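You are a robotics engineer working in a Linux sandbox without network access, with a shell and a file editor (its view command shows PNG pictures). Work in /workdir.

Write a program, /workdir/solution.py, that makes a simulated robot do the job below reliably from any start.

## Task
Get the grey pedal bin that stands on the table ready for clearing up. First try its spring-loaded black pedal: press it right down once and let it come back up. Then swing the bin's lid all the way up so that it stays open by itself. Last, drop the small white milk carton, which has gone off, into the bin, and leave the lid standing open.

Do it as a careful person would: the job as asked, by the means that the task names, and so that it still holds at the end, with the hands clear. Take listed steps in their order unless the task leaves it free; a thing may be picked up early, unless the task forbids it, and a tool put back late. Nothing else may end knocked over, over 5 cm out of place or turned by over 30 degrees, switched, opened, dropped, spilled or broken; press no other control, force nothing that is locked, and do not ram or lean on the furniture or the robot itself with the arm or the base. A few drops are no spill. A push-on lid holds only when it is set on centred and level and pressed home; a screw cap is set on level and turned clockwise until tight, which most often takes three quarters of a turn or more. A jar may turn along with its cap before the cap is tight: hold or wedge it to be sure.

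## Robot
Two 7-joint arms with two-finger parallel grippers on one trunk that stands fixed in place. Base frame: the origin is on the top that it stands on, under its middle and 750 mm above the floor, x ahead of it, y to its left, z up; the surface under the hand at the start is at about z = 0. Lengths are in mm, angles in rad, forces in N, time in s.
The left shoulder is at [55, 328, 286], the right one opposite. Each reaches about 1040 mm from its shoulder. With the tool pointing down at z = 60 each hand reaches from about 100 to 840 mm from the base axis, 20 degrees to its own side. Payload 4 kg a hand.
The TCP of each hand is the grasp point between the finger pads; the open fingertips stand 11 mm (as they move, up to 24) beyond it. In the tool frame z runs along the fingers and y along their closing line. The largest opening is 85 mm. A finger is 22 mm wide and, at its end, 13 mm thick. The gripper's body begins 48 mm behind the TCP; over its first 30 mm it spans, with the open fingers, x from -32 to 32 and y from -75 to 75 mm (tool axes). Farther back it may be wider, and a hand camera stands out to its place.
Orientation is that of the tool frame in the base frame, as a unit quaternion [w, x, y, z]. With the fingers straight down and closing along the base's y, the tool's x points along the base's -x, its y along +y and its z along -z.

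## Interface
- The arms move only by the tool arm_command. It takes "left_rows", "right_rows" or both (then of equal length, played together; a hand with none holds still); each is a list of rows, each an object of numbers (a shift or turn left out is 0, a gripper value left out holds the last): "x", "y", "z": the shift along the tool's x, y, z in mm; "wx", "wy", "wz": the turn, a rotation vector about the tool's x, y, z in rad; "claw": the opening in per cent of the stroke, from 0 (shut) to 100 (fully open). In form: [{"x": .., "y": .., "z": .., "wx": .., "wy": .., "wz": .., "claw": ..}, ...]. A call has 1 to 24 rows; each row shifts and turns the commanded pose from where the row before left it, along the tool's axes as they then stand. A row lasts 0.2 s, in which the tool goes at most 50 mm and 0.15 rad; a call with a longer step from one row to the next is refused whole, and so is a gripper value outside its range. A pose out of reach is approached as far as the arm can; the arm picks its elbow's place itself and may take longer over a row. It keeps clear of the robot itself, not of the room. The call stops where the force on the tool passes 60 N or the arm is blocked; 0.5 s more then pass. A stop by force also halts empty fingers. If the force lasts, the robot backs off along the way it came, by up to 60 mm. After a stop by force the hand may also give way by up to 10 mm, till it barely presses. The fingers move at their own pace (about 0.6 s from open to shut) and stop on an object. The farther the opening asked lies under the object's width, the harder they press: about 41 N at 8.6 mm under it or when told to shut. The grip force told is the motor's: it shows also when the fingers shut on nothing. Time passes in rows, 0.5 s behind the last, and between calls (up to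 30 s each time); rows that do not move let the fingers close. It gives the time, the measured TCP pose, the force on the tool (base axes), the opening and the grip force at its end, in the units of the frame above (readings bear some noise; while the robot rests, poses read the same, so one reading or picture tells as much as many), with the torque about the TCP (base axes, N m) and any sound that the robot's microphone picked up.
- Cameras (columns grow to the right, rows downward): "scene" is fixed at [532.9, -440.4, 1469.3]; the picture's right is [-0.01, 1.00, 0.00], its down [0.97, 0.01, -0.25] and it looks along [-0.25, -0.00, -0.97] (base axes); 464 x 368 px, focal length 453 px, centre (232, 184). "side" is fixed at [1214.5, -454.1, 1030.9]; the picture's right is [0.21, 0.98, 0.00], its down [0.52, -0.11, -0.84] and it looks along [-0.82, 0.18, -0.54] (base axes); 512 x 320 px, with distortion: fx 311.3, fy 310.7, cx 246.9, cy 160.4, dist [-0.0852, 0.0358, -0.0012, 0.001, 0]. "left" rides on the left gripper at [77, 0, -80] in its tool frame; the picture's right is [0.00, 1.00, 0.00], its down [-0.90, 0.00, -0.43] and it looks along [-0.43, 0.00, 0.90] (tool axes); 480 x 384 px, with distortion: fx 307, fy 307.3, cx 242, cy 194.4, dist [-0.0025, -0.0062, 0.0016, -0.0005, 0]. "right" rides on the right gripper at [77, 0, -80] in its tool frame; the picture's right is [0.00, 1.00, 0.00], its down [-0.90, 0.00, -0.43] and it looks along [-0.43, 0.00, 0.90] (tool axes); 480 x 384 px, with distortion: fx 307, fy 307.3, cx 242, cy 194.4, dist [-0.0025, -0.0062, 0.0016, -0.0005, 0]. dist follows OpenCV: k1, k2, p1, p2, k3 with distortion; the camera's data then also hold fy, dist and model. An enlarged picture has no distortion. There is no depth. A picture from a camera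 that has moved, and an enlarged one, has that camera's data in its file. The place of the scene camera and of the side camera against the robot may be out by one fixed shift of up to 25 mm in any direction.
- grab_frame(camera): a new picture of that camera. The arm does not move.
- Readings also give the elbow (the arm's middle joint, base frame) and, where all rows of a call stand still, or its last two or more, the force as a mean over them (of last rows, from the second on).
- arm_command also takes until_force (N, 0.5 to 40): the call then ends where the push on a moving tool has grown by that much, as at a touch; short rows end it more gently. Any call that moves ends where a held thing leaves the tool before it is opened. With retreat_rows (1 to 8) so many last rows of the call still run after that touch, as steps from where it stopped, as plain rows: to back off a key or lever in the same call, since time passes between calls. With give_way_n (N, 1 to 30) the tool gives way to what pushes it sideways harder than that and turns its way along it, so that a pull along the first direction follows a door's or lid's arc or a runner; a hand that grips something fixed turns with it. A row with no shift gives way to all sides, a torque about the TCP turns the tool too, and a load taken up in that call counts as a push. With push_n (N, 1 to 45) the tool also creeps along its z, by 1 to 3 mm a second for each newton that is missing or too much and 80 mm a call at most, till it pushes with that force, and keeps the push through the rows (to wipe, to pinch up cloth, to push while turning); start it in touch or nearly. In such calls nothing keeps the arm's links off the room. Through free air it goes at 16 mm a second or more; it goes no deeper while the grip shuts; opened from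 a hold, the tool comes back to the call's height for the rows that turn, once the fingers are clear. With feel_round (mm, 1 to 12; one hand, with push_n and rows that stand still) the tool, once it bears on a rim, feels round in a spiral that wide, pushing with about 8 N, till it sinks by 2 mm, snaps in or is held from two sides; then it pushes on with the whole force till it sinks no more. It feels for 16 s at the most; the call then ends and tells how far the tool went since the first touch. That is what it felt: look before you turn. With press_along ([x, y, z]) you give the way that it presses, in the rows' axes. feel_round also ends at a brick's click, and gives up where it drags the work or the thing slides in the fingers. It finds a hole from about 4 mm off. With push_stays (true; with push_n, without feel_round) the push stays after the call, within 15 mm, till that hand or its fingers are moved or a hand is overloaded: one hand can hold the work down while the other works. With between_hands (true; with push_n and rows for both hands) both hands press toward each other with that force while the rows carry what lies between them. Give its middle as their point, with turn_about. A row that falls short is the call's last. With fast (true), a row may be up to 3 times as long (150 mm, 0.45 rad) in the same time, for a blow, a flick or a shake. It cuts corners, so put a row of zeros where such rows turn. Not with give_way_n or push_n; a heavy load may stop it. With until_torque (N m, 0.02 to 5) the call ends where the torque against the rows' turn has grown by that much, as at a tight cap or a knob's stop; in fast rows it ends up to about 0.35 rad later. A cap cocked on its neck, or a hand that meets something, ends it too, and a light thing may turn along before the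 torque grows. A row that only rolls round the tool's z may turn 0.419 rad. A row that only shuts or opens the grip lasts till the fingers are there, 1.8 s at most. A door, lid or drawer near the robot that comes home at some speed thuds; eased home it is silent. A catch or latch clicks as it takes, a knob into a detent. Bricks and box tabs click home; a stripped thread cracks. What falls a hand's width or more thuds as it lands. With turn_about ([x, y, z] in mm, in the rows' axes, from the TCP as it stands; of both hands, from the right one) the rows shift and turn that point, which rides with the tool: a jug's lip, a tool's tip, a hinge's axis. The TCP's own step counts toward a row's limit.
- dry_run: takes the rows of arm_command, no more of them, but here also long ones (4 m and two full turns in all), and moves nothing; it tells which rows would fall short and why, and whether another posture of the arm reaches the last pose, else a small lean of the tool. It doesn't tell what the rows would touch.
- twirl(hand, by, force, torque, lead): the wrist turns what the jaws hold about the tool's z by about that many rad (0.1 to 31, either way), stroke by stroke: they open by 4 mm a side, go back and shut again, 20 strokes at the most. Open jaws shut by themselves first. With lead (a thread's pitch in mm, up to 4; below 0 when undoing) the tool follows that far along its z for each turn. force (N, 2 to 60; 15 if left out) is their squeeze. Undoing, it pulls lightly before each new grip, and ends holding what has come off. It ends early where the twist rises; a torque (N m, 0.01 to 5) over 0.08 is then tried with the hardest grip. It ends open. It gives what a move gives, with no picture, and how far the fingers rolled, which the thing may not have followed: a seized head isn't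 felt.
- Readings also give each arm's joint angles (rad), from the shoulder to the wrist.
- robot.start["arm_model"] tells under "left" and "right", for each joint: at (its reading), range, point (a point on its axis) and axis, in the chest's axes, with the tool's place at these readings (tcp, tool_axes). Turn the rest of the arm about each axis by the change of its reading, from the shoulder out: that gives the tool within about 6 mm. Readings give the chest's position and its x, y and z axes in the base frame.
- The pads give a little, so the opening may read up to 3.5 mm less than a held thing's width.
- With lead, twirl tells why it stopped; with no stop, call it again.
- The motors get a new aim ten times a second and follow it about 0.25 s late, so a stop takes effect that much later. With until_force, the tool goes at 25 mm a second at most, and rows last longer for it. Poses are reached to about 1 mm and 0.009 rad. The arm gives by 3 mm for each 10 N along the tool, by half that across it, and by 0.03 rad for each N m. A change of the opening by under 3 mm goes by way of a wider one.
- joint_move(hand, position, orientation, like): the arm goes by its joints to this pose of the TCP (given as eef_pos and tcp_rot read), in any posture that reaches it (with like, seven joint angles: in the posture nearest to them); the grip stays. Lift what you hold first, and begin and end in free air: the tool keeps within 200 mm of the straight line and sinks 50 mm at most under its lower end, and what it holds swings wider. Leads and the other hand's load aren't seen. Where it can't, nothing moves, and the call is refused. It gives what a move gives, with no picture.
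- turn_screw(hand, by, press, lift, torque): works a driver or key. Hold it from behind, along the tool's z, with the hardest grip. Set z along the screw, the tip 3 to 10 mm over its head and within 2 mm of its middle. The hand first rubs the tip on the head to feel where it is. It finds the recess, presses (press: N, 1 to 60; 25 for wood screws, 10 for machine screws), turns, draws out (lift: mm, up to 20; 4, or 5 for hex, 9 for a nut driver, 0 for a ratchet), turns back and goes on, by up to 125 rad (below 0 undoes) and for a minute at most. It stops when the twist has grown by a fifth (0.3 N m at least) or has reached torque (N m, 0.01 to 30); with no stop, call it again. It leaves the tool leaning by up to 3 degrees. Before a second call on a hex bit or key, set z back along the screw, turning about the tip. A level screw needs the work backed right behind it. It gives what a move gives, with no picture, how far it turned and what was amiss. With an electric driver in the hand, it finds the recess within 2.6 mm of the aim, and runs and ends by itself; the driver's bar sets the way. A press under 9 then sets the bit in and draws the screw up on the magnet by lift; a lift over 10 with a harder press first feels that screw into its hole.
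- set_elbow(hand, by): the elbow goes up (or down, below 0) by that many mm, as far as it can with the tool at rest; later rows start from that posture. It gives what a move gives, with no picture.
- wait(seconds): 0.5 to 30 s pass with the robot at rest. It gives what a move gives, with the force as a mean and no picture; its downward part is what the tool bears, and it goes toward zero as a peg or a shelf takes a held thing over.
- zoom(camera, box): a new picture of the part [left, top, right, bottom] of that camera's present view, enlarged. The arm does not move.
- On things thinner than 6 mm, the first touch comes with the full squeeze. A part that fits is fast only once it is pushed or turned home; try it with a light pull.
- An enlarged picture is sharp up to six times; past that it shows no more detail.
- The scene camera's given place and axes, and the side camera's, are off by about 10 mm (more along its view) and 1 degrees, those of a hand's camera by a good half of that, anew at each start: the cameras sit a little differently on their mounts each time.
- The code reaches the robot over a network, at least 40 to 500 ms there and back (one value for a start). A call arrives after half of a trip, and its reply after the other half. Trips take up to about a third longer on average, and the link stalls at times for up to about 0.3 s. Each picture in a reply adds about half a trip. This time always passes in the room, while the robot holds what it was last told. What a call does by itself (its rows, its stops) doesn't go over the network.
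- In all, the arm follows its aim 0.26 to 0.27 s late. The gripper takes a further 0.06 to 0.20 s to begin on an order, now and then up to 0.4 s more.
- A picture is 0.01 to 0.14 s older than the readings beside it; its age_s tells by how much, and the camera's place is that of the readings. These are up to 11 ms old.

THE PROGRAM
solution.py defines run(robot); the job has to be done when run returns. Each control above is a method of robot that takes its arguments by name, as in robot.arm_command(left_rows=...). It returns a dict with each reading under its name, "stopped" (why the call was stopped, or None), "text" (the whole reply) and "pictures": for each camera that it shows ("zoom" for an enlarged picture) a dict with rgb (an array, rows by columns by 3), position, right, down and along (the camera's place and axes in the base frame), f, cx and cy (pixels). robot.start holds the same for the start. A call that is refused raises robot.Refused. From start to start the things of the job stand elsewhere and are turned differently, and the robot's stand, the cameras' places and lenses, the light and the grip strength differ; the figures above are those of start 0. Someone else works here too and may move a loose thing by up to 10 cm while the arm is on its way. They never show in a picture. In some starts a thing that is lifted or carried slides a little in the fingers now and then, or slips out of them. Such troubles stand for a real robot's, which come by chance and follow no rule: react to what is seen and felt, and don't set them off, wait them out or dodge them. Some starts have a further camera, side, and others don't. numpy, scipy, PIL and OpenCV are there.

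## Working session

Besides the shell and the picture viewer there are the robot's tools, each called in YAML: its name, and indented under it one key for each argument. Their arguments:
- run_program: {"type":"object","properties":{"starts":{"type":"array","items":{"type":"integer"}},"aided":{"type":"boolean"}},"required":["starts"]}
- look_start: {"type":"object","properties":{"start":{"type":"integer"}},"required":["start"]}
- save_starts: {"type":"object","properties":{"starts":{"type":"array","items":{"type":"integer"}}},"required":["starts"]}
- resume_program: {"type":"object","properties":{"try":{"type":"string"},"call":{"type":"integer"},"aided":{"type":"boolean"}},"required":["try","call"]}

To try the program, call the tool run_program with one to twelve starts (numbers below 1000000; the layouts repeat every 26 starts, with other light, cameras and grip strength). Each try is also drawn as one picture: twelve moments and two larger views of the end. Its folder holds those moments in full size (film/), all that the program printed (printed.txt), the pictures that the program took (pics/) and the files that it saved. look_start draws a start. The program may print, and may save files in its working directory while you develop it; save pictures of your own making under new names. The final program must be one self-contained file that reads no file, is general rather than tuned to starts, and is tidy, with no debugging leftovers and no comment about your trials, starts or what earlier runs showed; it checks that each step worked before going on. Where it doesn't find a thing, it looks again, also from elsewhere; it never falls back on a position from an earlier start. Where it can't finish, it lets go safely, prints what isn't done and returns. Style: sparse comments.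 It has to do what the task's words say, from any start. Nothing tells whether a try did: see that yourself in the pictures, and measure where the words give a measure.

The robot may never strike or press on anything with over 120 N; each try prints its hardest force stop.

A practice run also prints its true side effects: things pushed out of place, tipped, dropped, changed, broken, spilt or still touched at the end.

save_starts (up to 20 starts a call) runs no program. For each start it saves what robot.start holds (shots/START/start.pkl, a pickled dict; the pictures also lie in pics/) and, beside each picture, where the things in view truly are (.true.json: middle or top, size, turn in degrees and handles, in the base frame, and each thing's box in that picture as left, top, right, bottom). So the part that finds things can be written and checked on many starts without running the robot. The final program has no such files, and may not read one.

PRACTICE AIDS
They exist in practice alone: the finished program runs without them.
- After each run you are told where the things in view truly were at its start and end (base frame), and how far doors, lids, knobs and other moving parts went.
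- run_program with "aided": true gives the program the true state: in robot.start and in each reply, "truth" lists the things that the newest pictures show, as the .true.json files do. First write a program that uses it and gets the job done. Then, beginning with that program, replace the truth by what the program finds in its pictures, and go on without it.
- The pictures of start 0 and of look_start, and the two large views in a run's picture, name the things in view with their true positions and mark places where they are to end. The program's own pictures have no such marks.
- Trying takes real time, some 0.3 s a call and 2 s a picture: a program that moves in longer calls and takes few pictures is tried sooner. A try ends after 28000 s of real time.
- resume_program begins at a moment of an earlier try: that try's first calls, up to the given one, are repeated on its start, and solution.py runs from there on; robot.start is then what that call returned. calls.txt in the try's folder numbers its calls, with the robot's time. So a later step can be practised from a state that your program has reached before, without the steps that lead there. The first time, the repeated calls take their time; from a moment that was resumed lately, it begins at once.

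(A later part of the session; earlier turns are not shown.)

```bash
cd /workdir; cat dev/a_base.py dev/b_kin.py dev/c_world.py dev/d_arm.py
```

```text
"""Pedal bin: try the pedal, swing the lid open, drop the milk carton in. Lengths in mm, base frame."""
from contextlib import suppress
from functools import partial

import cv2
import numpy as np
from scipy.ndimage import grey_dilation
from scipy.optimize import least_squares
from scipy.spatial.distance import cdist
from scipy.spatial.transform import Rotation

UP = np.array([0.0, 0.0, 1.0])
DEG = np.pi / 180


class Failure(Exception):
    pass


def unit(v):
    v = np.asarray(v, float)
    return v / np.linalg.norm(v, axis=-1, keepdims=True)


def heading(angle):
    return np.array([np.cos(angle), np.sin(angle), 0.0])


def turn(axis, angle):
    return Rotation.from_rotvec(unit(axis) * angle).as_matrix()


def rotvec(R):
    return Rotation.from_matrix(R).as_rotvec()


def tool_frame(z, x):
    z = unit(z)
    x = unit(np.asarray(x, float) - z * np.dot(x, z))
    return np.column_stack([x, np.cross(z, x), z])


def leaning(bearing, tilt, roll):
    """Tool frames that point down, lean back toward the bearing by tilt and are rolled about the fingers."""
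    angles = np.stack(np.broadcast_arrays(bearing, tilt - np.pi, roll), -1)
    return Rotation.from_euler("ZYZ", angles.reshape(-1, 3)).as_matrix().reshape(*angles.shape, 3)


def wrap(angle, period=2 * np.pi):
    return (angle + period / 2) % period - period / 2


# ---------------------------------------------------------------- arm model

# Spheres round the links: (joint, next joint, fraction of the way, radius).
LINK_SPHERES = [(0, 1, 0.0, 50), (0, 1, 1.0, 75), (1, 3, 0.18, 66), (1, 3, 0.34, 54), (1, 3, 0.5, 50),
                (1, 3, 0.66, 54), (1, 3, 0.83, 64), (1, 3, 1.0, 74), (3, 5, 0.22, 66), (3, 5, 0.42, 52),
                (3, 5, 0.62, 44), (3, 5, 0.8, 50), (3, 5, 1.0, 62), (5, 6, 0.35, 50), (5, 6, 0.68, 44)]
ELBOW, WRIST, LINKS, FINGERS = 7, 12, len(LINK_SPHERES), 4


def tool_spheres(opening):
    """Spheres (x, y, z, radius) round gripper and camera in the tool frame; the fingers come last."""
    w = opening / 2
    tip = 24 - 13 * (opening / 85) ** 2
    return np.array([[0, 0, -145, 46], [0, 0, -110, 44], [0, 0, -76, 36], [52, 0, -122, 34], [80, 0, -94, 34],
                     [0, 42, -72, 28], [0, -42, -72, 28], [0, 28 + 0.6 * w, -42, 23], [0, -28 - 0.6 * w, -42, 23],
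                     [0, w + 9, -14, 15], [0, -w - 9, -14, 15], [0, w + 4, tip - 11, 12], [0, -w - 4, tip - 11, 12]])


class Kinematics:
    def __init__(self, start, side):
        model = start["arm_model"][side]
        origin, axes = np.array(start["chest position"], float), np.array(start["chest axes"], float)
        self.rest = np.array(model["at"])
        self.low, self.high = np.array(model["range"]).T
        self.points = np.array(model["point"]) @ axes + origin
        self.axes = unit(np.array(model["axis"]) @ axes)
        self.tcp = np.array(model["tcp"]) @ axes + origin
        self.tool = Rotation.from_matrix((np.array(model["tool_axes"]) @ axes).T).as_matrix()
        self.cross = np.array([np.cross(np.eye(3), a) for a in self.axes])
        self.shoulder = self.points[1]

    def forward(self, Q):
        """TCP, tool rotation, joint points and joint axes for a batch of postures."""
        d = np.atleast_2d(Q) - self.rest
        n = len(d)
        R, t = np.tile(np.eye(3), (n, 1, 1)), np.zeros((n, 3))
        points, axes = np.empty((n, 7, 3)), np.empty((n, 7, 3))
        for i, K in enumerate(self.cross):
            points[:, i], axes[:, i] = R @ self.points[i] + t, R @ self.axes[i]
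            a = d[:, i, None, None]
            R = R @ (np.eye(3) + np.sin(a) * K + (1 - np.cos(a)) * (K @ K))
            t = points[:, i] - R @ self.points[i]
        return R @ self.tcp + t, R @ self.tool, points, axes

    def inverse(self, p, R, Q, margin=0.1, steps=40):
        """Damped least squares from the seeds Q; gives the postures and which of them got there."""
        low, high = self.low + margin, self.high - margin
        Q = np.clip(np.atleast_2d(Q), low, high)
        p, R = np.broadcast_to(p, (len(Q), 3)), np.broadcast_to(R, (len(Q), 3, 3))
        todo = np.arange(len(Q))
        for _ in range(steps):
            q = Q[todo]
            tcp, tool, points, axes = self.forward(q)
            error = np.hstack([(p[todo] - tcp) / 300, rotvec(R[todo] @ tool.transpose(0, 2, 1))])
            far = np.linalg.norm(error, axis=1) > 1e-3
            todo, q, error = todo[far], q[far], error[far, :, None]
            if not len(todo):
                break
            J = np.concatenate([np.cross(axes, tcp[:, None] - points) / 300, axes], 2)[far]
            for _ in range(2):
                dq = (J @ np.linalg.solve(J.transpose(0, 2, 1) @ J + 1e-3 * np.eye(6), error))[..., 0]
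                J = J * ~(((q <= low) & (dq < 0)) | ((q >= high) & (dq > 0)))[..., None]
            dq *= np.minimum(1, 0.6 / (np.abs(dq).max(1, keepdims=True) + 1e-9))
            Q[todo] = np.clip(q + dq, low, high)
        reached = np.ones(len(Q), bool)
        reached[todo] = False
        return Q, reached

    def slack(self, Q):
        return np.minimum(Q - self.low, self.high - Q).min(-1)

    def spheres(self, Q, on_tool):
        tcp, tool, points, _ = self.forward(Q)
        a, b, part, radii = np.array(LINK_SPHERES).T
        links = points[:, a.astype(int)] * (1 - part[:, None]) + points[:, b.astype(int)] * part[:, None]
        hand = tcp[:, None] + on_tool[:, :3] @ tool.transpose(0, 2, 1)
        return np.concatenate([links, hand], 1), np.concatenate([radii, on_tool[:, 3]])


# ---------------------------------------------------------------- things and free space

BIN_RADIUS, WALL, BIN_HEIGHT, LID_TOP = 125.0, 122.5, 345.0, 380.0
HINGE = np.array([-125.0, 0.0, 349.0])
LID_OPEN = 94 * DEG
STANDING, LYING_FLAT, LYING_EDGE = (27.0, 22.0, 62.0), (62.0, 27.0, 23.0), (62.0, 23.0, 27.0)
CLUTTER = 40.0


class Bin:
    """The bin's frame has its origin under the middle, x toward the pedal and z up."""

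    def __init__(self, x, y, yaw):
        self.centre, self.yaw, self.R = np.array([x, y, 0.0]), yaw, turn(UP, yaw)
        self.front, self.pose = self.R[:, 0], np.array([x, y, 0.0, yaw])

    def point(self, local):
        return self.centre + np.asarray(local, float) @ self.R.T

    def local(self, points):
        return (points - self.centre) @ self.R

    def on_lid(self, local, angle):
        return self.point(HINGE + (np.asarray(local, float) - HINGE) @ turn([0, -1, 0], angle).T)


def cylinder_gap(radial, z, radius, bottom, top):
    a, b = radial - radius, np.maximum(z - top, bottom - z)
    return np.hypot(np.maximum(a, 0), np.maximum(b, 0)) + np.minimum(np.maximum(a, b), 0)


class Room:
    """What the arms keep clear of: the bin with its lid at any of some angles, and the carton with a spread round it."""

    def __init__(self):
        self.bin, self.lids = None, (0.0,)
        self.carton, self.half, self.spread, self.fallen = np.zeros(4), STANDING, np.inf, False

    def bin_gap(self, C, lids=None):
        L = self.bin.local(C)
        gap = cylinder_gap(np.abs(np.hypot(L[..., 0], L[..., 1]) - 119), L[..., 2], 8, 0, BIN_HEIGHT + 2)
        for lid in lids or self.lids:
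            x, y, z = np.moveaxis(HINGE + (L - HINGE) @ turn([0, -1, 0], lid), -1, 0)
            disc = cylinder_gap(np.hypot(x, y), z, BIN_RADIUS + 3, BIN_HEIGHT, LID_TOP)
            tab = cylinder_gap(np.hypot(x - 112, y), z, 45, BIN_HEIGHT, BIN_HEIGHT + 12)
            gap = np.minimum(gap, np.minimum(disc, tab))
        return gap

    def gaps(self, C, radii, lids=None, spread=np.inf):
        """Free distance of each sphere. As long as the bin is unknown, it may stand anywhere."""
        z = C[..., 2]
        gap = z - np.where(np.arange(len(radii)) < LINKS + 5, CLUTTER, 0)
        mast = np.hypot(C[..., 0] + 0.25 * z, C[..., 1])
        gap = np.minimum(gap, cylinder_gap(mast, z, 60, 0, 1000))
        if self.bin is None:
            own = np.hypot(C[..., 0] - 60, np.abs(C[..., 1]) - 330) < 130
            gap = np.minimum(gap, np.where(own, np.inf, z - LID_TOP))
        else:
            gap = np.minimum(gap, self.bin_gap(C, lids))
        spread = min(spread, self.spread)
        if spread:
            beside = np.maximum(np.abs((C - self.carton[:3]) @ turn(UP, self.carton[3])) - self.half, 0)
            gap = np.minimum(gap, cylinder_gap(np.hypot(beside[..., 0], beside[..., 1]), z, spread, 0, 128))
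        return gap - radii


# ---------------------------------------------------------------- moving

CAMERA = np.array([77.0, 0.0, -80.0])
SIGHT = unit([-0.33, 0.0, 0.94])
NO_LOAD = np.zeros((0, 4))


class Arm:
    def __init__(self, rig, side):
        self.rig, self.side, self.other = rig, side, None
        self.kin = Kinematics(rig.now, side)
        self.load, self.taken = NO_LOAD, None
        self.mount, self.doubt = np.zeros(6), MOUNT_DOUBT
        self.aim = self.p, self.R

    def read(self, key):
        return np.array(self.rig.now[f"{self.side}_{key}"], float)

    @property
    def q(self):
        return self.read("joint angles")

    @property
    def p(self):
        return self.read("eef_pos")

    @property
    def R(self):
        return Rotation.from_quat(np.roll(self.read("tcp_rot"), -1)).as_matrix()

    @property
    def width(self):
        return float(self.read("gripper_width"))

    def body(self, Q=None, opening=None):
        hand = tool_spheres(np.clip(self.width if opening is None else opening, 0, 85))
        on_tool = np.vstack([hand[:-FINGERS], self.load, hand[-FINGERS:]])
        return self.kin.spheres(self.q if Q is None else Q, on_tool)

    def gaps(self, Q, opening=None, **room):
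        """For each posture, how far each sphere is from the room, the other arm and the arm itself."""
        C, radii = self.body(Q, opening)
        gap = self.rig.room.gaps(C, radii, **room)
        gap[:, :2] = np.inf
        others, sizes = self.other.body()
        apart = cdist(C[:, 2:].reshape(-1, 3), others[0]) - sizes
        gap[:, 2:] = np.minimum(gap[:, 2:], apart.min(1).reshape(len(C), -1) - radii[2:] - 40)
        trunk = np.concatenate([C[:, :1] * [1, 1, 0.4], C[:, :5]], 1)
        apart = np.linalg.norm(C[:, WRIST:, None] - trunk[:, None], axis=-1) - np.r_[50, radii[:5]]
        gap[:, WRIST:] = np.minimum(gap[:, WRIST:], apart.min(2) - radii[WRIST:])
        # joint_move does not keep to postures with the elbow under the line from shoulder to wrist.
        upper, line = C[:, ELBOW] - C[:, 1], unit(C[:, WRIST] - C[:, 1])
        gap[:, 0] = 45 + 3 * (upper[:, 2] - (upper * line).sum(1) * line[:, 2])
        return gap

    def clearance(self, Q, touching=False, **options):
        return self.gaps(Q, **options)[:, :-FINGERS if touching else None].min(1)

    def effort(self, Q):
        """Cost of a posture: the way there, a low elbow, joints near their ends."""
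        elbow = self.kin.forward(Q)[2][:, 3, 2]
        return (np.abs(Q - self.q) @ [1, 1, 1, 1, 0.7, 0.7, 0.4] + np.maximum(480 - elbow, 0) / 80
                + 10 * np.maximum(0.3 - self.kin.slack(Q), 0))

    def postures(self, p, R, seeds, margin=0.15):
        """Postures that reach the given poses, with the index of the pose for each."""
        p, R = np.reshape(p, (-1, 3)), np.reshape(R, (-1, 3, 3))
        wrist = np.linalg.norm(p - 310 * R[:, :, 2] - self.kin.shoulder, axis=1)
        index = np.repeat(np.flatnonzero((wrist > 240) & (wrist < 730)), seeds)
        if not len(index):
            return np.zeros((0, 7)), index
        Q = self.rig.rng.uniform(self.kin.low, self.kin.high, (len(index), 7)) * [1, 0.5, 1, 1, 1, 0.9, 1]
        Q[1::2] = self.q + self.rig.rng.normal(0, 0.6, Q[1::2].shape)
        Q[::seeds] = self.q
        Q, reached = self.kin.inverse(p[index], R[index], Q, margin)
        return Q[reached], index[reached]

    def tracks(self, P, R, seeds=6):
        """Postures along each of the tool paths P, R that the arm can follow, with the index of the path."""
        Q, index = self.postures(P[:, 0], R[:, 0], seeds)
        track = Q[:, None]
        for k in range(1, P.shape[1]):
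            Q, reached = self.kin.inverse(P[index, k], R[index, k], track[:, -1], 0.1, 8)
            track, index = np.concatenate([track, Q[:, None]], 1)[reached], index[reached]
        return track, index

    def route(self, goal, margin=35.0, lean=None, tries=300):
        """Free postures from here to the goal (RRT-connect, then shortened), or None."""
        start, rng = self.q, self.rig.rng
        ends = self.gaps(np.array([start, goal])) - 2

        def free_part(a, b):
            Q = np.linspace(a, b, int(np.abs(b - a).max() / 0.03) + 2)
            away = np.linalg.norm(Q[:, None] - [start, goal], axis=2)
            good = (self.gaps(Q) >= np.minimum(margin, (ends + 30 * away[..., None]).min(1))).all(1)
            if lean is not None:
                good &= -self.kin.forward(Q)[1][:, 2, 2] > np.cos(lean)
            return (b, True) if good.all() else (Q[max(np.argmin(good) - 3, 0)], False)

        def grow(tree, target):
            k = int(np.argmin(np.linalg.norm(np.array([n[0] for n in tree]) - target, axis=1)))
            node, arrived = free_part(tree[k][0], target)
            tree.append((node, tree[k]))
            return arrived

        def branch(node):
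            return branch(node[1]) + [node[0]] if node else []

        trees = [[(start, None)], [(goal, None)]]
        joined = grow(trees[0], goal)
        for k in range(tries):
            if joined:
                break
            sample = start + (goal - start) * rng.random() + rng.normal(0, 0.25 + k / 250, 7)
            grow(trees[k % 2], np.clip(sample, self.kin.low + 0.15, self.kin.high - 0.15))
            joined = grow(trees[1 - k % 2], trees[k % 2][-1][0])
        if not joined:
            return None
        path = branch(trees[0][-1]) + branch(trees[1][-1])[-2::-1]
        for _ in range(3 if len(path) > 2 else 0):
            dense = [a + (b - a) * t for a, b in zip(path, path[1:]) for t in (0, 0.25, 0.5, 0.75)] + [goal]
            path, i = [dense[0]], 0
            while i < len(dense) - 1:
                i = next(j for j in range(len(dense) - 1, i, -1) if j == i + 1 or free_part(dense[i], dense[j])[1])
                path.append(dense[i])
        return path

    def hops(self, a, b):
        """Splits a joint move till the tool stays near the straight line."""
        tcp = self.kin.forward(np.linspace(a, b, 9))[0]
        bulge = np.linalg.norm(tcp - np.linspace(tcp[0], tcp[-1], 9), axis=1).max()
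        if bulge < 50 and min(tcp[0, 2], tcp[-1, 2]) - tcp[:, 2].min() < 20 and np.abs(b - a)[:6].max() < 1.1:
            return [b]
        return self.hops(a, (a + b) / 2) + self.hops((a + b) / 2, b)

    def hop(self, q):
        tcp, tool, _, _ = self.kin.forward(q)
        quaternion = np.roll(Rotation.from_matrix(tool[0]).as_quat(), 1)
        try:
            stopped = self.rig.call("joint_move", hand=self.side, position=tcp[0].tolist(),
                                    orientation=quaternion.tolist(), like=q.tolist())
        except self.rig.robot.Refused:
            print("REFUSED", self.q, q)  # DEV
            return False
        self.aim = (self.p, self.R) if stopped else (tcp[0], tool[0])
        if stopped or np.abs(self.body()[0] - self.body(q)[0]).max() >= 30: print("OFF", stopped, self.q, q)  # DEV
        return not stopped and np.abs(self.body()[0] - self.body(q)[0]).max() < 30

    def travel(self, goal, **limits):
        """Goes to a posture through free air; tells whether it got there."""
        for _ in range(2):
            holding, path = self.holding, self.route(goal, **limits)
            if path is None:
                return False
            if all(self.hop(q) for a, b in zip(path, path[1:]) for q in self.hops(a, b)):
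                return True
            if holding and not self.holding:
                return False
        return False

    def begin(self, P, R, cost, clearance, least, **limits):
        """Goes to the beginning of the best tool path that the arm can follow freely; gives its index or None."""
        track, index = self.tracks(P, R)
        if not len(index):
            return None
        free = np.min([clearance(k, track[:, k]) for k in range(P.shape[1])], 0)
        total = (cost[index] + self.effort(track[:, 0]) + 2 * np.abs(np.diff(track, axis=1)).sum((1, 2))
                 - np.minimum(free, least + 15) - 40 * np.minimum(self.kin.slack(track).min(1), 0.4))
        holding = self.holding
        for k in [k for k in np.argsort(total) if free[k] > least][:4]:
            print("  begin", len(index), (free > least).sum(), "free %.0f cost %.1f" % (free[k], cost[index[k]]), track[k, 0])  # DEV
            if self.travel(track[k, 0], **limits):
                return index[k]
            if holding and not self.holding:
                break
        return None

    def follow(self, poses, step=30.0, **options):
        """Straight moves of the tool through the poses; gives the reason for a stop, or None."""
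        (p, R), rows = self.aim, []
        for goal, goal_R in poses:
            spin, shift = rotvec(R.T @ goal_R), goal - p
            n = int(max(np.linalg.norm(shift) / step, np.linalg.norm(spin) / 0.1)) + 1
            for _ in range(n):
                rows.append(dict(zip(("x", "y", "z", "wx", "wy", "wz"), (np.r_[R.T @ shift, spin] / n).tolist())))
                R = R @ Rotation.from_rotvec(spin / n).as_matrix()
            p = goal
        for k in range(0, len(rows), 24):
            stopped = self.rig.call("arm_command", **{f"{self.side}_rows": rows[k:k + 24]}, **options)
            if stopped:
                self.aim = self.p, self.R
                return stopped
        self.aim = (p, R) if np.linalg.norm(p - self.p) < 15 else (self.p, self.R)
        return None

    def shift(self, by, **options):
        return self.follow([(self.aim[0] + by, self.aim[1])], **options)

    def grip(self, opening):
        self.rig.call("arm_command", **{f"{self.side}_rows": [{"claw": float(np.clip(opening / 0.85, 0, 100))}]})

    @property
    def holding(self):
        return len(self.load) > 0


class Rig:
    """The robot with its newest readings."""

    def __init__(self, robot):
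        self.robot, self.now = robot, robot.start
        self.fixed_cameras = [camera for camera in ("scene", "side") if camera in robot.start["pictures"]]
        self.room = Room()
        self.rng = np.random.default_rng(0)
        self.arms = [Arm(self, "left"), Arm(self, "right")]
        self.arms[0].other, self.arms[1].other = self.arms[::-1]

    def call(self, name, **args):
        self.now = getattr(self.robot, name)(**args)
        stopped = self.now["stopped"]
        for arm in self.arms:
            if arm.holding and (not 30 < arm.width < 75 or "left the tool" in (stopped or "")):
                arm.load = NO_LOAD
                self.room.carton, self.room.spread, self.room.fallen = np.r_[arm.p[:2], 0, 0], np.inf, True
                print("let go at", arm.p, self.now["time"], heard(self))  # DEV
        return stopped

    def nearest_first(self, point):
        return sorted(self.arms, key=lambda arm: np.linalg.norm(arm.kin.shoulder[:2] - point[:2]))

    def view(self, camera):
        picture = self.robot.grab_frame(camera=camera)["pictures"][camera]
        view = View(picture, self.arms, next((arm for arm in self.arms if arm.side == camera), None))
        keep(self, camera, view)  # DEV
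        return view

    def overview(self):
        return [self.view(camera) for camera in self.fixed_cameras + ["left", "right"]]

    def look_at(self, target, arms, distance, elevation, cost=None):
        """A hand camera's view of the target from a free place within the given ranges, or None."""
        n = 260
        for arm in arms:
            rise, bearing = self.rng.uniform(*elevation, n) * DEG, self.rng.uniform(-np.pi, np.pi, n)
            away = np.column_stack([np.cos(bearing) * np.cos(rise), np.sin(bearing) * np.cos(rise), np.sin(rise)])
            eyes = target + away * self.rng.uniform(*distance, (n, 1))
            R = np.array([tool_frame(-a, self.rng.normal(size=3) + UP) for a in away]) @ tool_frame(SIGHT, [1, 0, 0]).T
            rays = target + (eyes - target)[:, None] * np.linspace(0.1, 1, 12)[:, None]
            others, sizes = arm.other.body()
            seen = (cdist(rays.reshape(-1, 3), others[0]) - sizes).reshape(n, -1).min(1) > 60
            if self.room.bin is not None and np.linalg.norm(self.room.bin.local(target)[:2]) > 190:
                seen &= self.room.bin_gap(rays).min(1) > 30
            eyes, R = eyes[seen], R[seen]
            Q, index = arm.postures(eyes - R @ CAMERA, R, 3)
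            if not len(Q):
                continue
            free = arm.clearance(Q)
            total = 0.5 * arm.effort(Q) + np.maximum(70 - free, 0) / 20 + (cost(eyes, R)[index] if cost else 0)
            for k in [k for k in np.argsort(total) if free[k] > 40][:3]:
                if arm.travel(Q[k]):
                    return self.view(arm.side)
        return None
```

```bash
cd /workdir; cat dev/e_see.py dev/f_find.py
```

```text
# ---------------------------------------------------------------- seeing
# A thing's pose is (x, y, z, yaw). Its shape gives, for eyes in its own frame, samples of the edges in sight:
# points, directions along the edge, directions to the brighter side (zero: either) and weights.

MOUNT_DOUBT = np.array([5.0, 5.0, 10.0, 0.012, 0.012, 0.012])


def spin(v, yaw):
    c, s = np.cos(yaw), np.sin(yaw)
    return np.stack(np.broadcast_arrays(c * v[..., 0] - s * v[..., 1], s * v[..., 0] + c * v[..., 1], v[..., 2]), -1)


def join(parts):
    parts = [np.broadcast_arrays(p, t, b, np.asarray(w, float)[..., None]) for p, t, b, w in parts]
    points, along, bright, weight = (np.concatenate(x, 1) for x in zip(*parts))
    return points, along, bright, weight[..., 0]


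def box_edges(eyes, centre, half, count, top=1.0, sides=1.0, bright=0.0, inner=0.0):
    """Outline of a box, and with the weight inner the edges between its top and its sides."""
    centre, half, I, parts = np.array(centre, float), np.array(half, float), np.eye(3), []
    for axis, a, b in ((0, 2, 1), (1, 2, 0), (2, 0, 1)):
        for sa, sb in ((1, 1), (1, -1), (-1, 1), (-1, -1)):
            seen_a, seen_b = (s * (eyes[:, k] - centre[k]) > half[k] for s, k in ((sa, a), (sb, b)))
            middle = sa * half[a] * I[a] + sb * half[b] * I[b]
            points = centre + middle + np.linspace(-0.7, 0.7, count)[:, None] * half * I[axis]
            if a == 2 and sa > 0:
                weight, inward = top * seen_a * np.where(seen_b, inner, 1), -sb * I[b]
            else:
                weight, inward = sides * (seen_a != seen_b), -middle
            parts.append((points[None], I[axis], bright * inward, weight[:, None]))
    return parts


def ring(eyes, radius, z, count):
    """Points round a level circle, outward and along it, and how far out of the circle the eyes stand there."""
    angle = (np.arange(count) + 0.5) * 2 * np.pi / count
    out = np.column_stack([np.cos(angle), np.sin(angle), 0 * angle])[None]
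    return out * radius + z * UP, out, np.cross(UP, out), eyes @ out[0].T - radius


def body_edges(eyes, count=48, shut=True):
    """The round parts of the bin: wall, foot ring, the dark band at its top, and the lid if it is shut."""
    found = []
    distance = np.linalg.norm(eyes - 200 * UP, axis=1)[:, None]
    bearing, reach = np.arctan2(eyes[:, 1], eyes[:, 0]), np.hypot(eyes[:, 0], eyes[:, 1])
    for sign in (1, -1):
        angle = bearing + sign * np.arccos(np.minimum(WALL / reach, 1))
        out = np.column_stack([np.cos(angle), np.sin(angle), 0 * angle])[:, None]
        heights = np.linspace(50, 310, count // 4)[:, None] * UP
        found.append((out * WALL + heights, UP, 0.0, np.clip((reach[:, None] - 150) / 80, 0, 1)))
    for radius, z, way, least in [(WALL, 24, 1, 0.15), (123.5, 337.5, -1, 0.2)] + [(125, 348, 1, 0)] * shut:
        points, out, along, facing = ring(eyes, radius, z, count)
        found.append((points, along, way * UP - 0.3 * out * (least == 0), facing > least * distance))
    # The lid's outline runs along a ring where the slopes above and below it face different ways.
    for radius, z, below, above in [(125, 355.5, 0, 0.97), (109.5, 370.5, 0.97, 5.5)] * shut:
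        points, out, along, facing = ring(eyes, radius, z, count)
        height = eyes[:, 2:] - z
        found.append((points, along, 0.0, (facing + below * height < 0) & (facing + above * height > 0)))
    return join(found)


def handle_edges(eyes, axis):
    """The edges of pedal and lid tab that run along an axis, where the body does not hide them."""
    boxes = [([150, 0, 36.5], [21, 45, 9]), ([134, 0, 352], [10, 35, 2])]
    points, along, bright, weight = join([e for box in boxes for e in box_edges(eyes, *box, 5)])
    sight = eyes[:, None] - points
    near = np.maximum(-(points * sight)[..., :2].sum(-1) / (sight[..., :2] ** 2).sum(-1), 0)
    near = np.clip((BIN_HEIGHT + 18 - points[..., 2]) / sight[..., 2], 0, near)
    passes = np.linalg.norm((points + near[..., None] * sight)[..., :2], axis=-1)
    return points, along, bright, weight * along[..., axis] * (passes > BIN_RADIUS + 1) * (points[..., 0] > 125)


def raised_lid_edges(eyes):
    points, _, along, _ = ring(eyes, BIN_RADIUS, BIN_HEIGHT + 3, 48)
    raised = turn([0, -1, 0], LID_OPEN).T
    weight = (np.abs(points[..., 0]) < 0.92 * BIN_RADIUS) * np.ones((len(eyes), 1))
    return join([(HINGE + (points - HINGE) @ raised, along @ raised, 0.0, weight)])


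def carton_edges(eyes, half, count=6):
    return join(box_edges(eyes, [0, 0, half[2]], half, count, sides=0.5, bright=1.0, inner=0.7))


class View:
    """A picture with its camera; the robot's own arms are masked out."""

    def __init__(self, picture, arms, arm):
        self.arm, self.tool, self.slopes = arm, arm and arm.R, {}
        self.picture = picture  # DEV
        self.eye = np.array(picture["position"], float)
        self.axes = Rotation.from_matrix(np.column_stack([picture[k] for k in ("right", "down", "along")])).as_matrix()
        self.focal = np.array([picture["f"], picture.get("fy", picture["f"])])
        self.middle = np.array([picture["cx"], picture["cy"]]) - 0.5
        self.dist = np.array(picture.get("dist", np.zeros(5)), float)
        self.rgb = picture["rgb"].astype(np.float32)
        self.light = np.log(self.rgb @ np.float32([0.7, 0.3, 0]) + 12)
        rows, columns = self.light.shape
        u, v = np.meshgrid(np.arange(1.5, columns, 4), np.arange(1.5, rows, 4))
        K = np.array([[self.focal[0], 0, self.middle[0]], [0, self.focal[1], self.middle[1]], [0, 0, 1]])
        rays = cv2.undistortPoints(np.dstack([u, v]).reshape(-1, 1, 2), K, self.dist)[:, 0]
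        rays = unit(np.column_stack([rays, np.ones(len(rays))])) @ self.axes.T
        hidden = np.zeros(len(rays), bool)
        for other in arms:
            C, radii = other.body()
            C, radii = C[0] - self.eye, radii + (0 if arm else 8)
            if other is arm:
                keep = np.r_[:LINKS - 3, len(radii) - FINGERS - len(arm.load) - 2:len(radii)]
                C, radii = C[keep], radii[keep] + 7
            ahead = rays @ C.T
            hidden |= ((ahead > 0) & ((C ** 2).sum(1) - ahead ** 2 < radii ** 2)).any(1)
        self.open = cv2.resize(np.uint8(~hidden).reshape(u.shape), (columns, rows), interpolation=cv2.INTER_NEAREST)
        self.open[:3], self.open[-3:], self.open[:, :3], self.open[:, -3:] = 0, 0, 0, 0
        self.dark = np.percentile(self.light[self.open > 0], 20)
        smooth = cv2.GaussianBlur(self.rgb, (0, 0), 1.5)
        pale = smooth.min(2) > 0.6 * smooth.max(2)
        self.white = np.float32(pale & (cv2.GaussianBlur(self.light, (0, 0), 1.5) > self.dark + 0.5))

    @property
    def mount(self):
        return self.arm.mount if self.arm else np.zeros(6)

    def project(self, points, mount=None):
        mount = self.mount if mount is None else mount
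        c = ((points - self.eye) @ self.axes - mount[:3]) @ Rotation.from_rotvec(mount[3:]).as_matrix()
        depth = np.maximum(c[..., 2], 1e-3)
        x, y = np.clip(c[..., 0] / depth, -1.5, 1.5), np.clip(c[..., 1] / depth, -1.5, 1.5)
        k1, k2, p1, p2, k3 = self.dist
        r = x * x + y * y
        scale = 1 + r * (k1 + r * (k2 + r * k3)) + 2 * p1 * y + 2 * p2 * x
        return np.stack([x * scale + p2 * r, y * scale + p1 * r], -1) * self.focal + self.middle

    def sample(self, image, pixels):
        flat = np.float32(pixels).reshape(-1, 2)
        padded = np.vstack([flat, np.zeros((1024 - len(flat) % 1024, 2), np.float32)]).reshape(-1, 1024, 2)
        values = cv2.remap(image, padded, None, cv2.INTER_LINEAR)
        return values.reshape(-1, *image.shape[2:])[:len(flat)].reshape(pixels.shape[:-1] + image.shape[2:])

    def slope(self, blur):
        """Gradient of the log brightness, scaled to the height of a sharp step."""
        blur = round(max(blur, 0.8), 1)
        if blur not in self.slopes:
            smooth = cv2.GaussianBlur(self.light, (0, 0), blur)
            self.slopes[blur] = np.dstack(np.gradient(smooth)[::-1]) * np.float32(2.5 * np.hypot(blur, 1))
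        return self.slopes[blur]

    def edges(self, shape, poses, mount=None):
        """The shape's edge samples in the picture: own points, pixels, normals, signedness, weights in and out of sight."""
        origin, yaw = poses[:, None, :3], poses[:, 3:]
        local, along, bright, weight = shape(spin(self.eye - origin, -yaw)[:, 0])
        used = weight.any(0)
        local, along, bright, weight = local[:, used], along[:, used], bright[:, used], weight[:, used]
        points, along, bright = origin + spin(local, yaw), spin(along, yaw), spin(bright, yaw)
        pixels = self.project(points, mount)
        across = np.cross(points - self.eye, along)
        side = np.sign((across * bright).sum(-1))
        normal = (across @ self.axes[:, :2]) * np.where(side == 0, 1, side)[..., None]
        normal /= np.linalg.norm(normal, axis=-1, keepdims=True) + 1e-9
        return local, pixels, normal, side != 0, weight * self.sample(self.open, pixels), weight

    def score(self, shape, poses, blur=1.0, mount=None, contrast=0.25):
        """How well the edges in sight show (0 to 1) at each pose, and what share of them is in sight."""
        scores, shares = [], []
        for k in range(0, len(poses), 2000):
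            _, pixels, normal, signed, weight, whole = self.edges(shape, poses[k:k + 2000], mount)
            slope = self.sample(self.slope(blur), pixels)
            step = (slope * normal).sum(-1)
            aligned = (step ** 2 / ((slope ** 2).sum(-1) + 1e-6)) ** 2
            strength = np.tanh(np.where(signed, np.maximum(step, 0), np.abs(step)) / contrast)
            scores.append((weight * aligned * strength).sum(1) / (weight.sum(1) + 1e-6))
            shares.append(weight.sum(1) / (whole.sum(1) + 1e-6))
        return np.concatenate(scores), np.concatenate(shares)

    def match(self, shape, pose, mount, reach):
        """For each edge sample, the best edge of the picture within reach pixels."""
        local, pixels, normal, signed, weight, _ = (x[0] for x in self.edges(shape, pose[None], mount))
        offsets = np.arange(-reach, reach + 0.1, 0.25)
        line = pixels[:, None] + offsets[:, None] * normal[:, None]
        slope = self.sample(self.slope(1.0), line)
        step = (slope * normal[:, None]).sum(-1)
        step = np.where(signed[:, None], step, np.abs(step)) * step ** 2 / ((slope ** 2).sum(-1) + 1e-6)
        peak = np.zeros_like(step, bool)
        peak[:, 1:-1] = (step[:, 1:-1] >= step[:, :-2]) & (step[:, 1:-1] > step[:, 2:])
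        value = peak * np.tanh(np.maximum(step, 0) / 0.4) * np.exp(-0.7 * (offsets / reach) ** 2)
        k, best = np.arange(len(step)), value.argmax(1)
        weight = weight * np.minimum(2 * value[k, best], 1) * (step[k, best] > 0.06)
        return tuple(x[weight > 0] for x in (local, line[k, best], normal, weight))


def solve(views, matches, pose, mounts, doubt, softness):
    """Pose and camera mounts that bring the matched edges together."""
    arms = list(mounts)

    def residuals(x):
        out = [(x[:4] - pose * [1, 1, 0, 1]) / doubt]
        for k, arm in enumerate(arms):
            mount = x[4 + 6 * k:10 + 6 * k]
            out.append((mount - arm.mount) / arm.doubt if arm else mount / (3 * MOUNT_DOUBT))
            for view, (local, pixels, normal, weight) in zip(views, matches):
                if view.arm is arm:
                    miss = ((view.project(x[:3] + spin(local, x[3]), mount) - pixels) * normal).sum(1)
                    out.append(np.sign(miss) * softness * np.sqrt(weight * np.log1p((miss / softness) ** 2)) / 1.5)
        return np.concatenate(out)

    start = np.concatenate([pose] + [mounts[arm] for arm in arms])
    x = least_squares(residuals, start, x_scale=np.r_[5, 5, 5, 0.03, np.tile(MOUNT_DOUBT, len(arms))], max_nfev=15).x
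    return x[:4], {arm: x[4 + 6 * k:10 + 6 * k] for k, arm in enumerate(arms)}


def fit(views, shape, guesses, doubt, reaches=(6, 4, 3)):
    """Fits each view alone from its own first guess, then all together; gives pose, mounts and each view's score."""
    matches = []
    for view, (pose, mount) in zip(views, guesses):
        mounts = {view.arm: mount}
        for reach in reaches:
            match = view.match(shape, pose, mounts[view.arm], reach)
            pose, mounts = solve([view], [match], pose, mounts, doubt, reach / 3)
        matches.append(match)
    mounts = {view.arm: view.mount for view in views}
    for softness in (8, 2, 1):
        pose, mounts = solve(views, matches, pose, mounts, doubt, softness)
        if softness == 2:
            matches = [view.match(shape, pose, mounts[view.arm], 3) for view in views]
    return pose, mounts, np.array([view.score(shape, pose[None], 1.3, mounts[view.arm]) for view in views])[..., 0]


def grid(centre, radius, step, yaws):
    span = np.arange(-(radius // step), radius // step + 1) * step
    x, y, yaw = (a.ravel() for a in np.meshgrid(span, span, yaws, indexing="ij"))
    return np.column_stack([x + centre[0], y + centre[1], 0 * x, yaw])[np.hypot(x, y) <= radius]


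# ---------------------------------------------------------------- finding

def table_grid(step):
    x, y = np.meshgrid(np.arange(-100, 1100, step), np.arange(-1200, 1200, step), indexing="ij")
    reach = np.hypot(x - 60, np.abs(y) - 330)
    return np.dstack([x, y]).astype(float), (reach > 110) & (reach < 950)


def plainness(view, spots, radius, z, blur):
    """How even and how light a level disc over each spot looks (0 to 1)."""
    disc = np.array([heading(a) * radius * r for k, r in enumerate((0.45, 0.9)) for a in np.arange(5) * 1.257 + k])
    pixels = view.project(np.column_stack([spots, np.full(len(spots), z)])[:, None] + disc)
    seen = view.sample(view.open, pixels) + 1e-6
    even = np.exp(-(np.linalg.norm(view.sample(view.slope(blur), pixels), axis=-1) / 0.5) ** 2)
    light = np.clip((view.sample(view.light, pixels) - view.dark) / 0.5, 0, 1)
    return (even * light * seen).sum(1) / seen.sum(1) * (seen.max(1) > 0.5)


def bin_evidence(view, step=12):
    spots, usable = table_grid(step)
    usable[usable] = plainness(view, spots[usable], 100, 370, 1.0) > 0.3
    poses = np.pad(spots[usable], ((0, 0), (0, 2)))
    evidence = np.zeros(usable.shape)
    if len(poses):
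        blur = 0.4 * step * view.focal[0] / max(view.eye[2] - 250, 300)
        score, share = view.score(partial(body_edges, count=32), poses, blur)
        evidence[usable] = (score * plainness(view, poses[:, :2], 100, 370, 1.0) - 0.2) * np.sqrt(share)
    return evidence


def carton_scores(view, spots, half, step):
    """The best score over all turns at each spot, with that turn."""
    yaws = np.arange(0, 180, 15 if half == STANDING else 10) * DEG
    top = plainness(view, spots, 12, 2 * half[2], 1.0) if half == STANDING else np.ones(len(spots))
    pixels = view.project(np.column_stack([spots, np.full(len(spots), 2 * half[2])]))
    likely = (top > 0.3) & (view.sample(view.white, pixels) > 0.5) & (view.sample(view.open, pixels) > 0)
    best, yaw = np.zeros(len(spots)), np.zeros(len(spots))
    if likely.any():
        poses = np.pad(np.repeat(spots[likely], len(yaws), 0), ((0, 0), (0, 2)))
        poses[:, 3] = np.tile(yaws, likely.sum())
        blur = 0.4 * step * view.focal[0] / max(view.eye[2] - 2 * half[2], 150)
        score, share = view.score(partial(carton_edges, half=half, count=3), poses, blur)
        score = (score * np.minimum(share + 0.2, 1)).reshape(-1, len(yaws))
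        best[likely], yaw[likely] = score.max(1) * np.minimum(top[likely] + 0.3, 1), yaws[score.argmax(1)]
    return best, yaw


def carton_evidence(view, half, step=6):
    spots, usable = table_grid(step)
    evidence = np.zeros(usable.shape)
    evidence[usable] = np.maximum(carton_scores(view, spots[usable], half, step)[0] - 0.25, 0)
    return evidence


def peaks(evidences, views, step, count=6):
    """The places that the views speak for most, each view with leeway for its camera's errors."""
    total = 0
    for evidence, view in zip(evidences, views):
        leeway = (12 if view.arm else 25) / step
        size = 2 * int(2 * leeway) + 1
        offsets = np.arange(size) - size // 2
        drop = 0.04 * (offsets[:, None] ** 2 + offsets ** 2) / leeway ** 2
        total = total + np.maximum(grey_dilation(evidence, structure=-drop), 0) ** 2
    spots, found = table_grid(step)[0], []
    for _ in range(count):
        k = np.unravel_index(total.argmax(), total.shape)
        if total[k] > 0:
            found.append((spots[k], total[k]))
        total = np.where(np.linalg.norm(spots - spots[k], axis=2) < 70, 0, total)
    return found


def place(view, shape, centre, radius, yaws, step=8):
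    """A first guess of pose and camera mount: where near the centre the shape shows best."""
    poses, best = grid(centre, radius, step, yaws), (-1.0,)
    blur = 0.4 * step * view.focal[0] / max(np.linalg.norm(view.eye - [centre[0], centre[1], 200]), 200)
    reach = round(2.5 * view.arm.doubt[2] / step) if view.arm else 0
    for k in range(-reach, reach + 1):
        mount = view.mount + [0, 0, k * step, 0, 0, 0]
        score, share = view.score(shape, poses, blur, mount)
        score *= np.sqrt(share)
        if score.max() > best[0]:
            best = score.max(), poses[score.argmax()], mount
    return best[1:]


YAWS = np.arange(360) * DEG
ROUND_DOUBT = [100, 100, 1, 1e-3]


def bin_body(view, centre, radius):
    """Where the bin's round body shows near the centre, and how well."""
    pose, mounts, scores = fit([view], body_edges, [place(view, body_edges, centre, radius, [0])], ROUND_DOUBT)
    return pose, mounts[view.arm], scores[0, 0] * min(2 * scores[0, 1], 1)


def facing_evidence(view, pose, mount):
    """How much the view speaks for pedal and lid tab at each turn of the bin."""
    poses = np.column_stack([np.tile(pose[:3], (len(YAWS), 1)), YAWS])
    (lengthwise, share), (crosswise, _) = (view.score(partial(handle_edges, axis=axis), poses, 1.5 if view.arm else 1.0,
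                                                      mount, 0.15) for axis in (0, 1))
    return (np.sqrt(lengthwise * crosswise) - 0.15) * np.sqrt(share)
```

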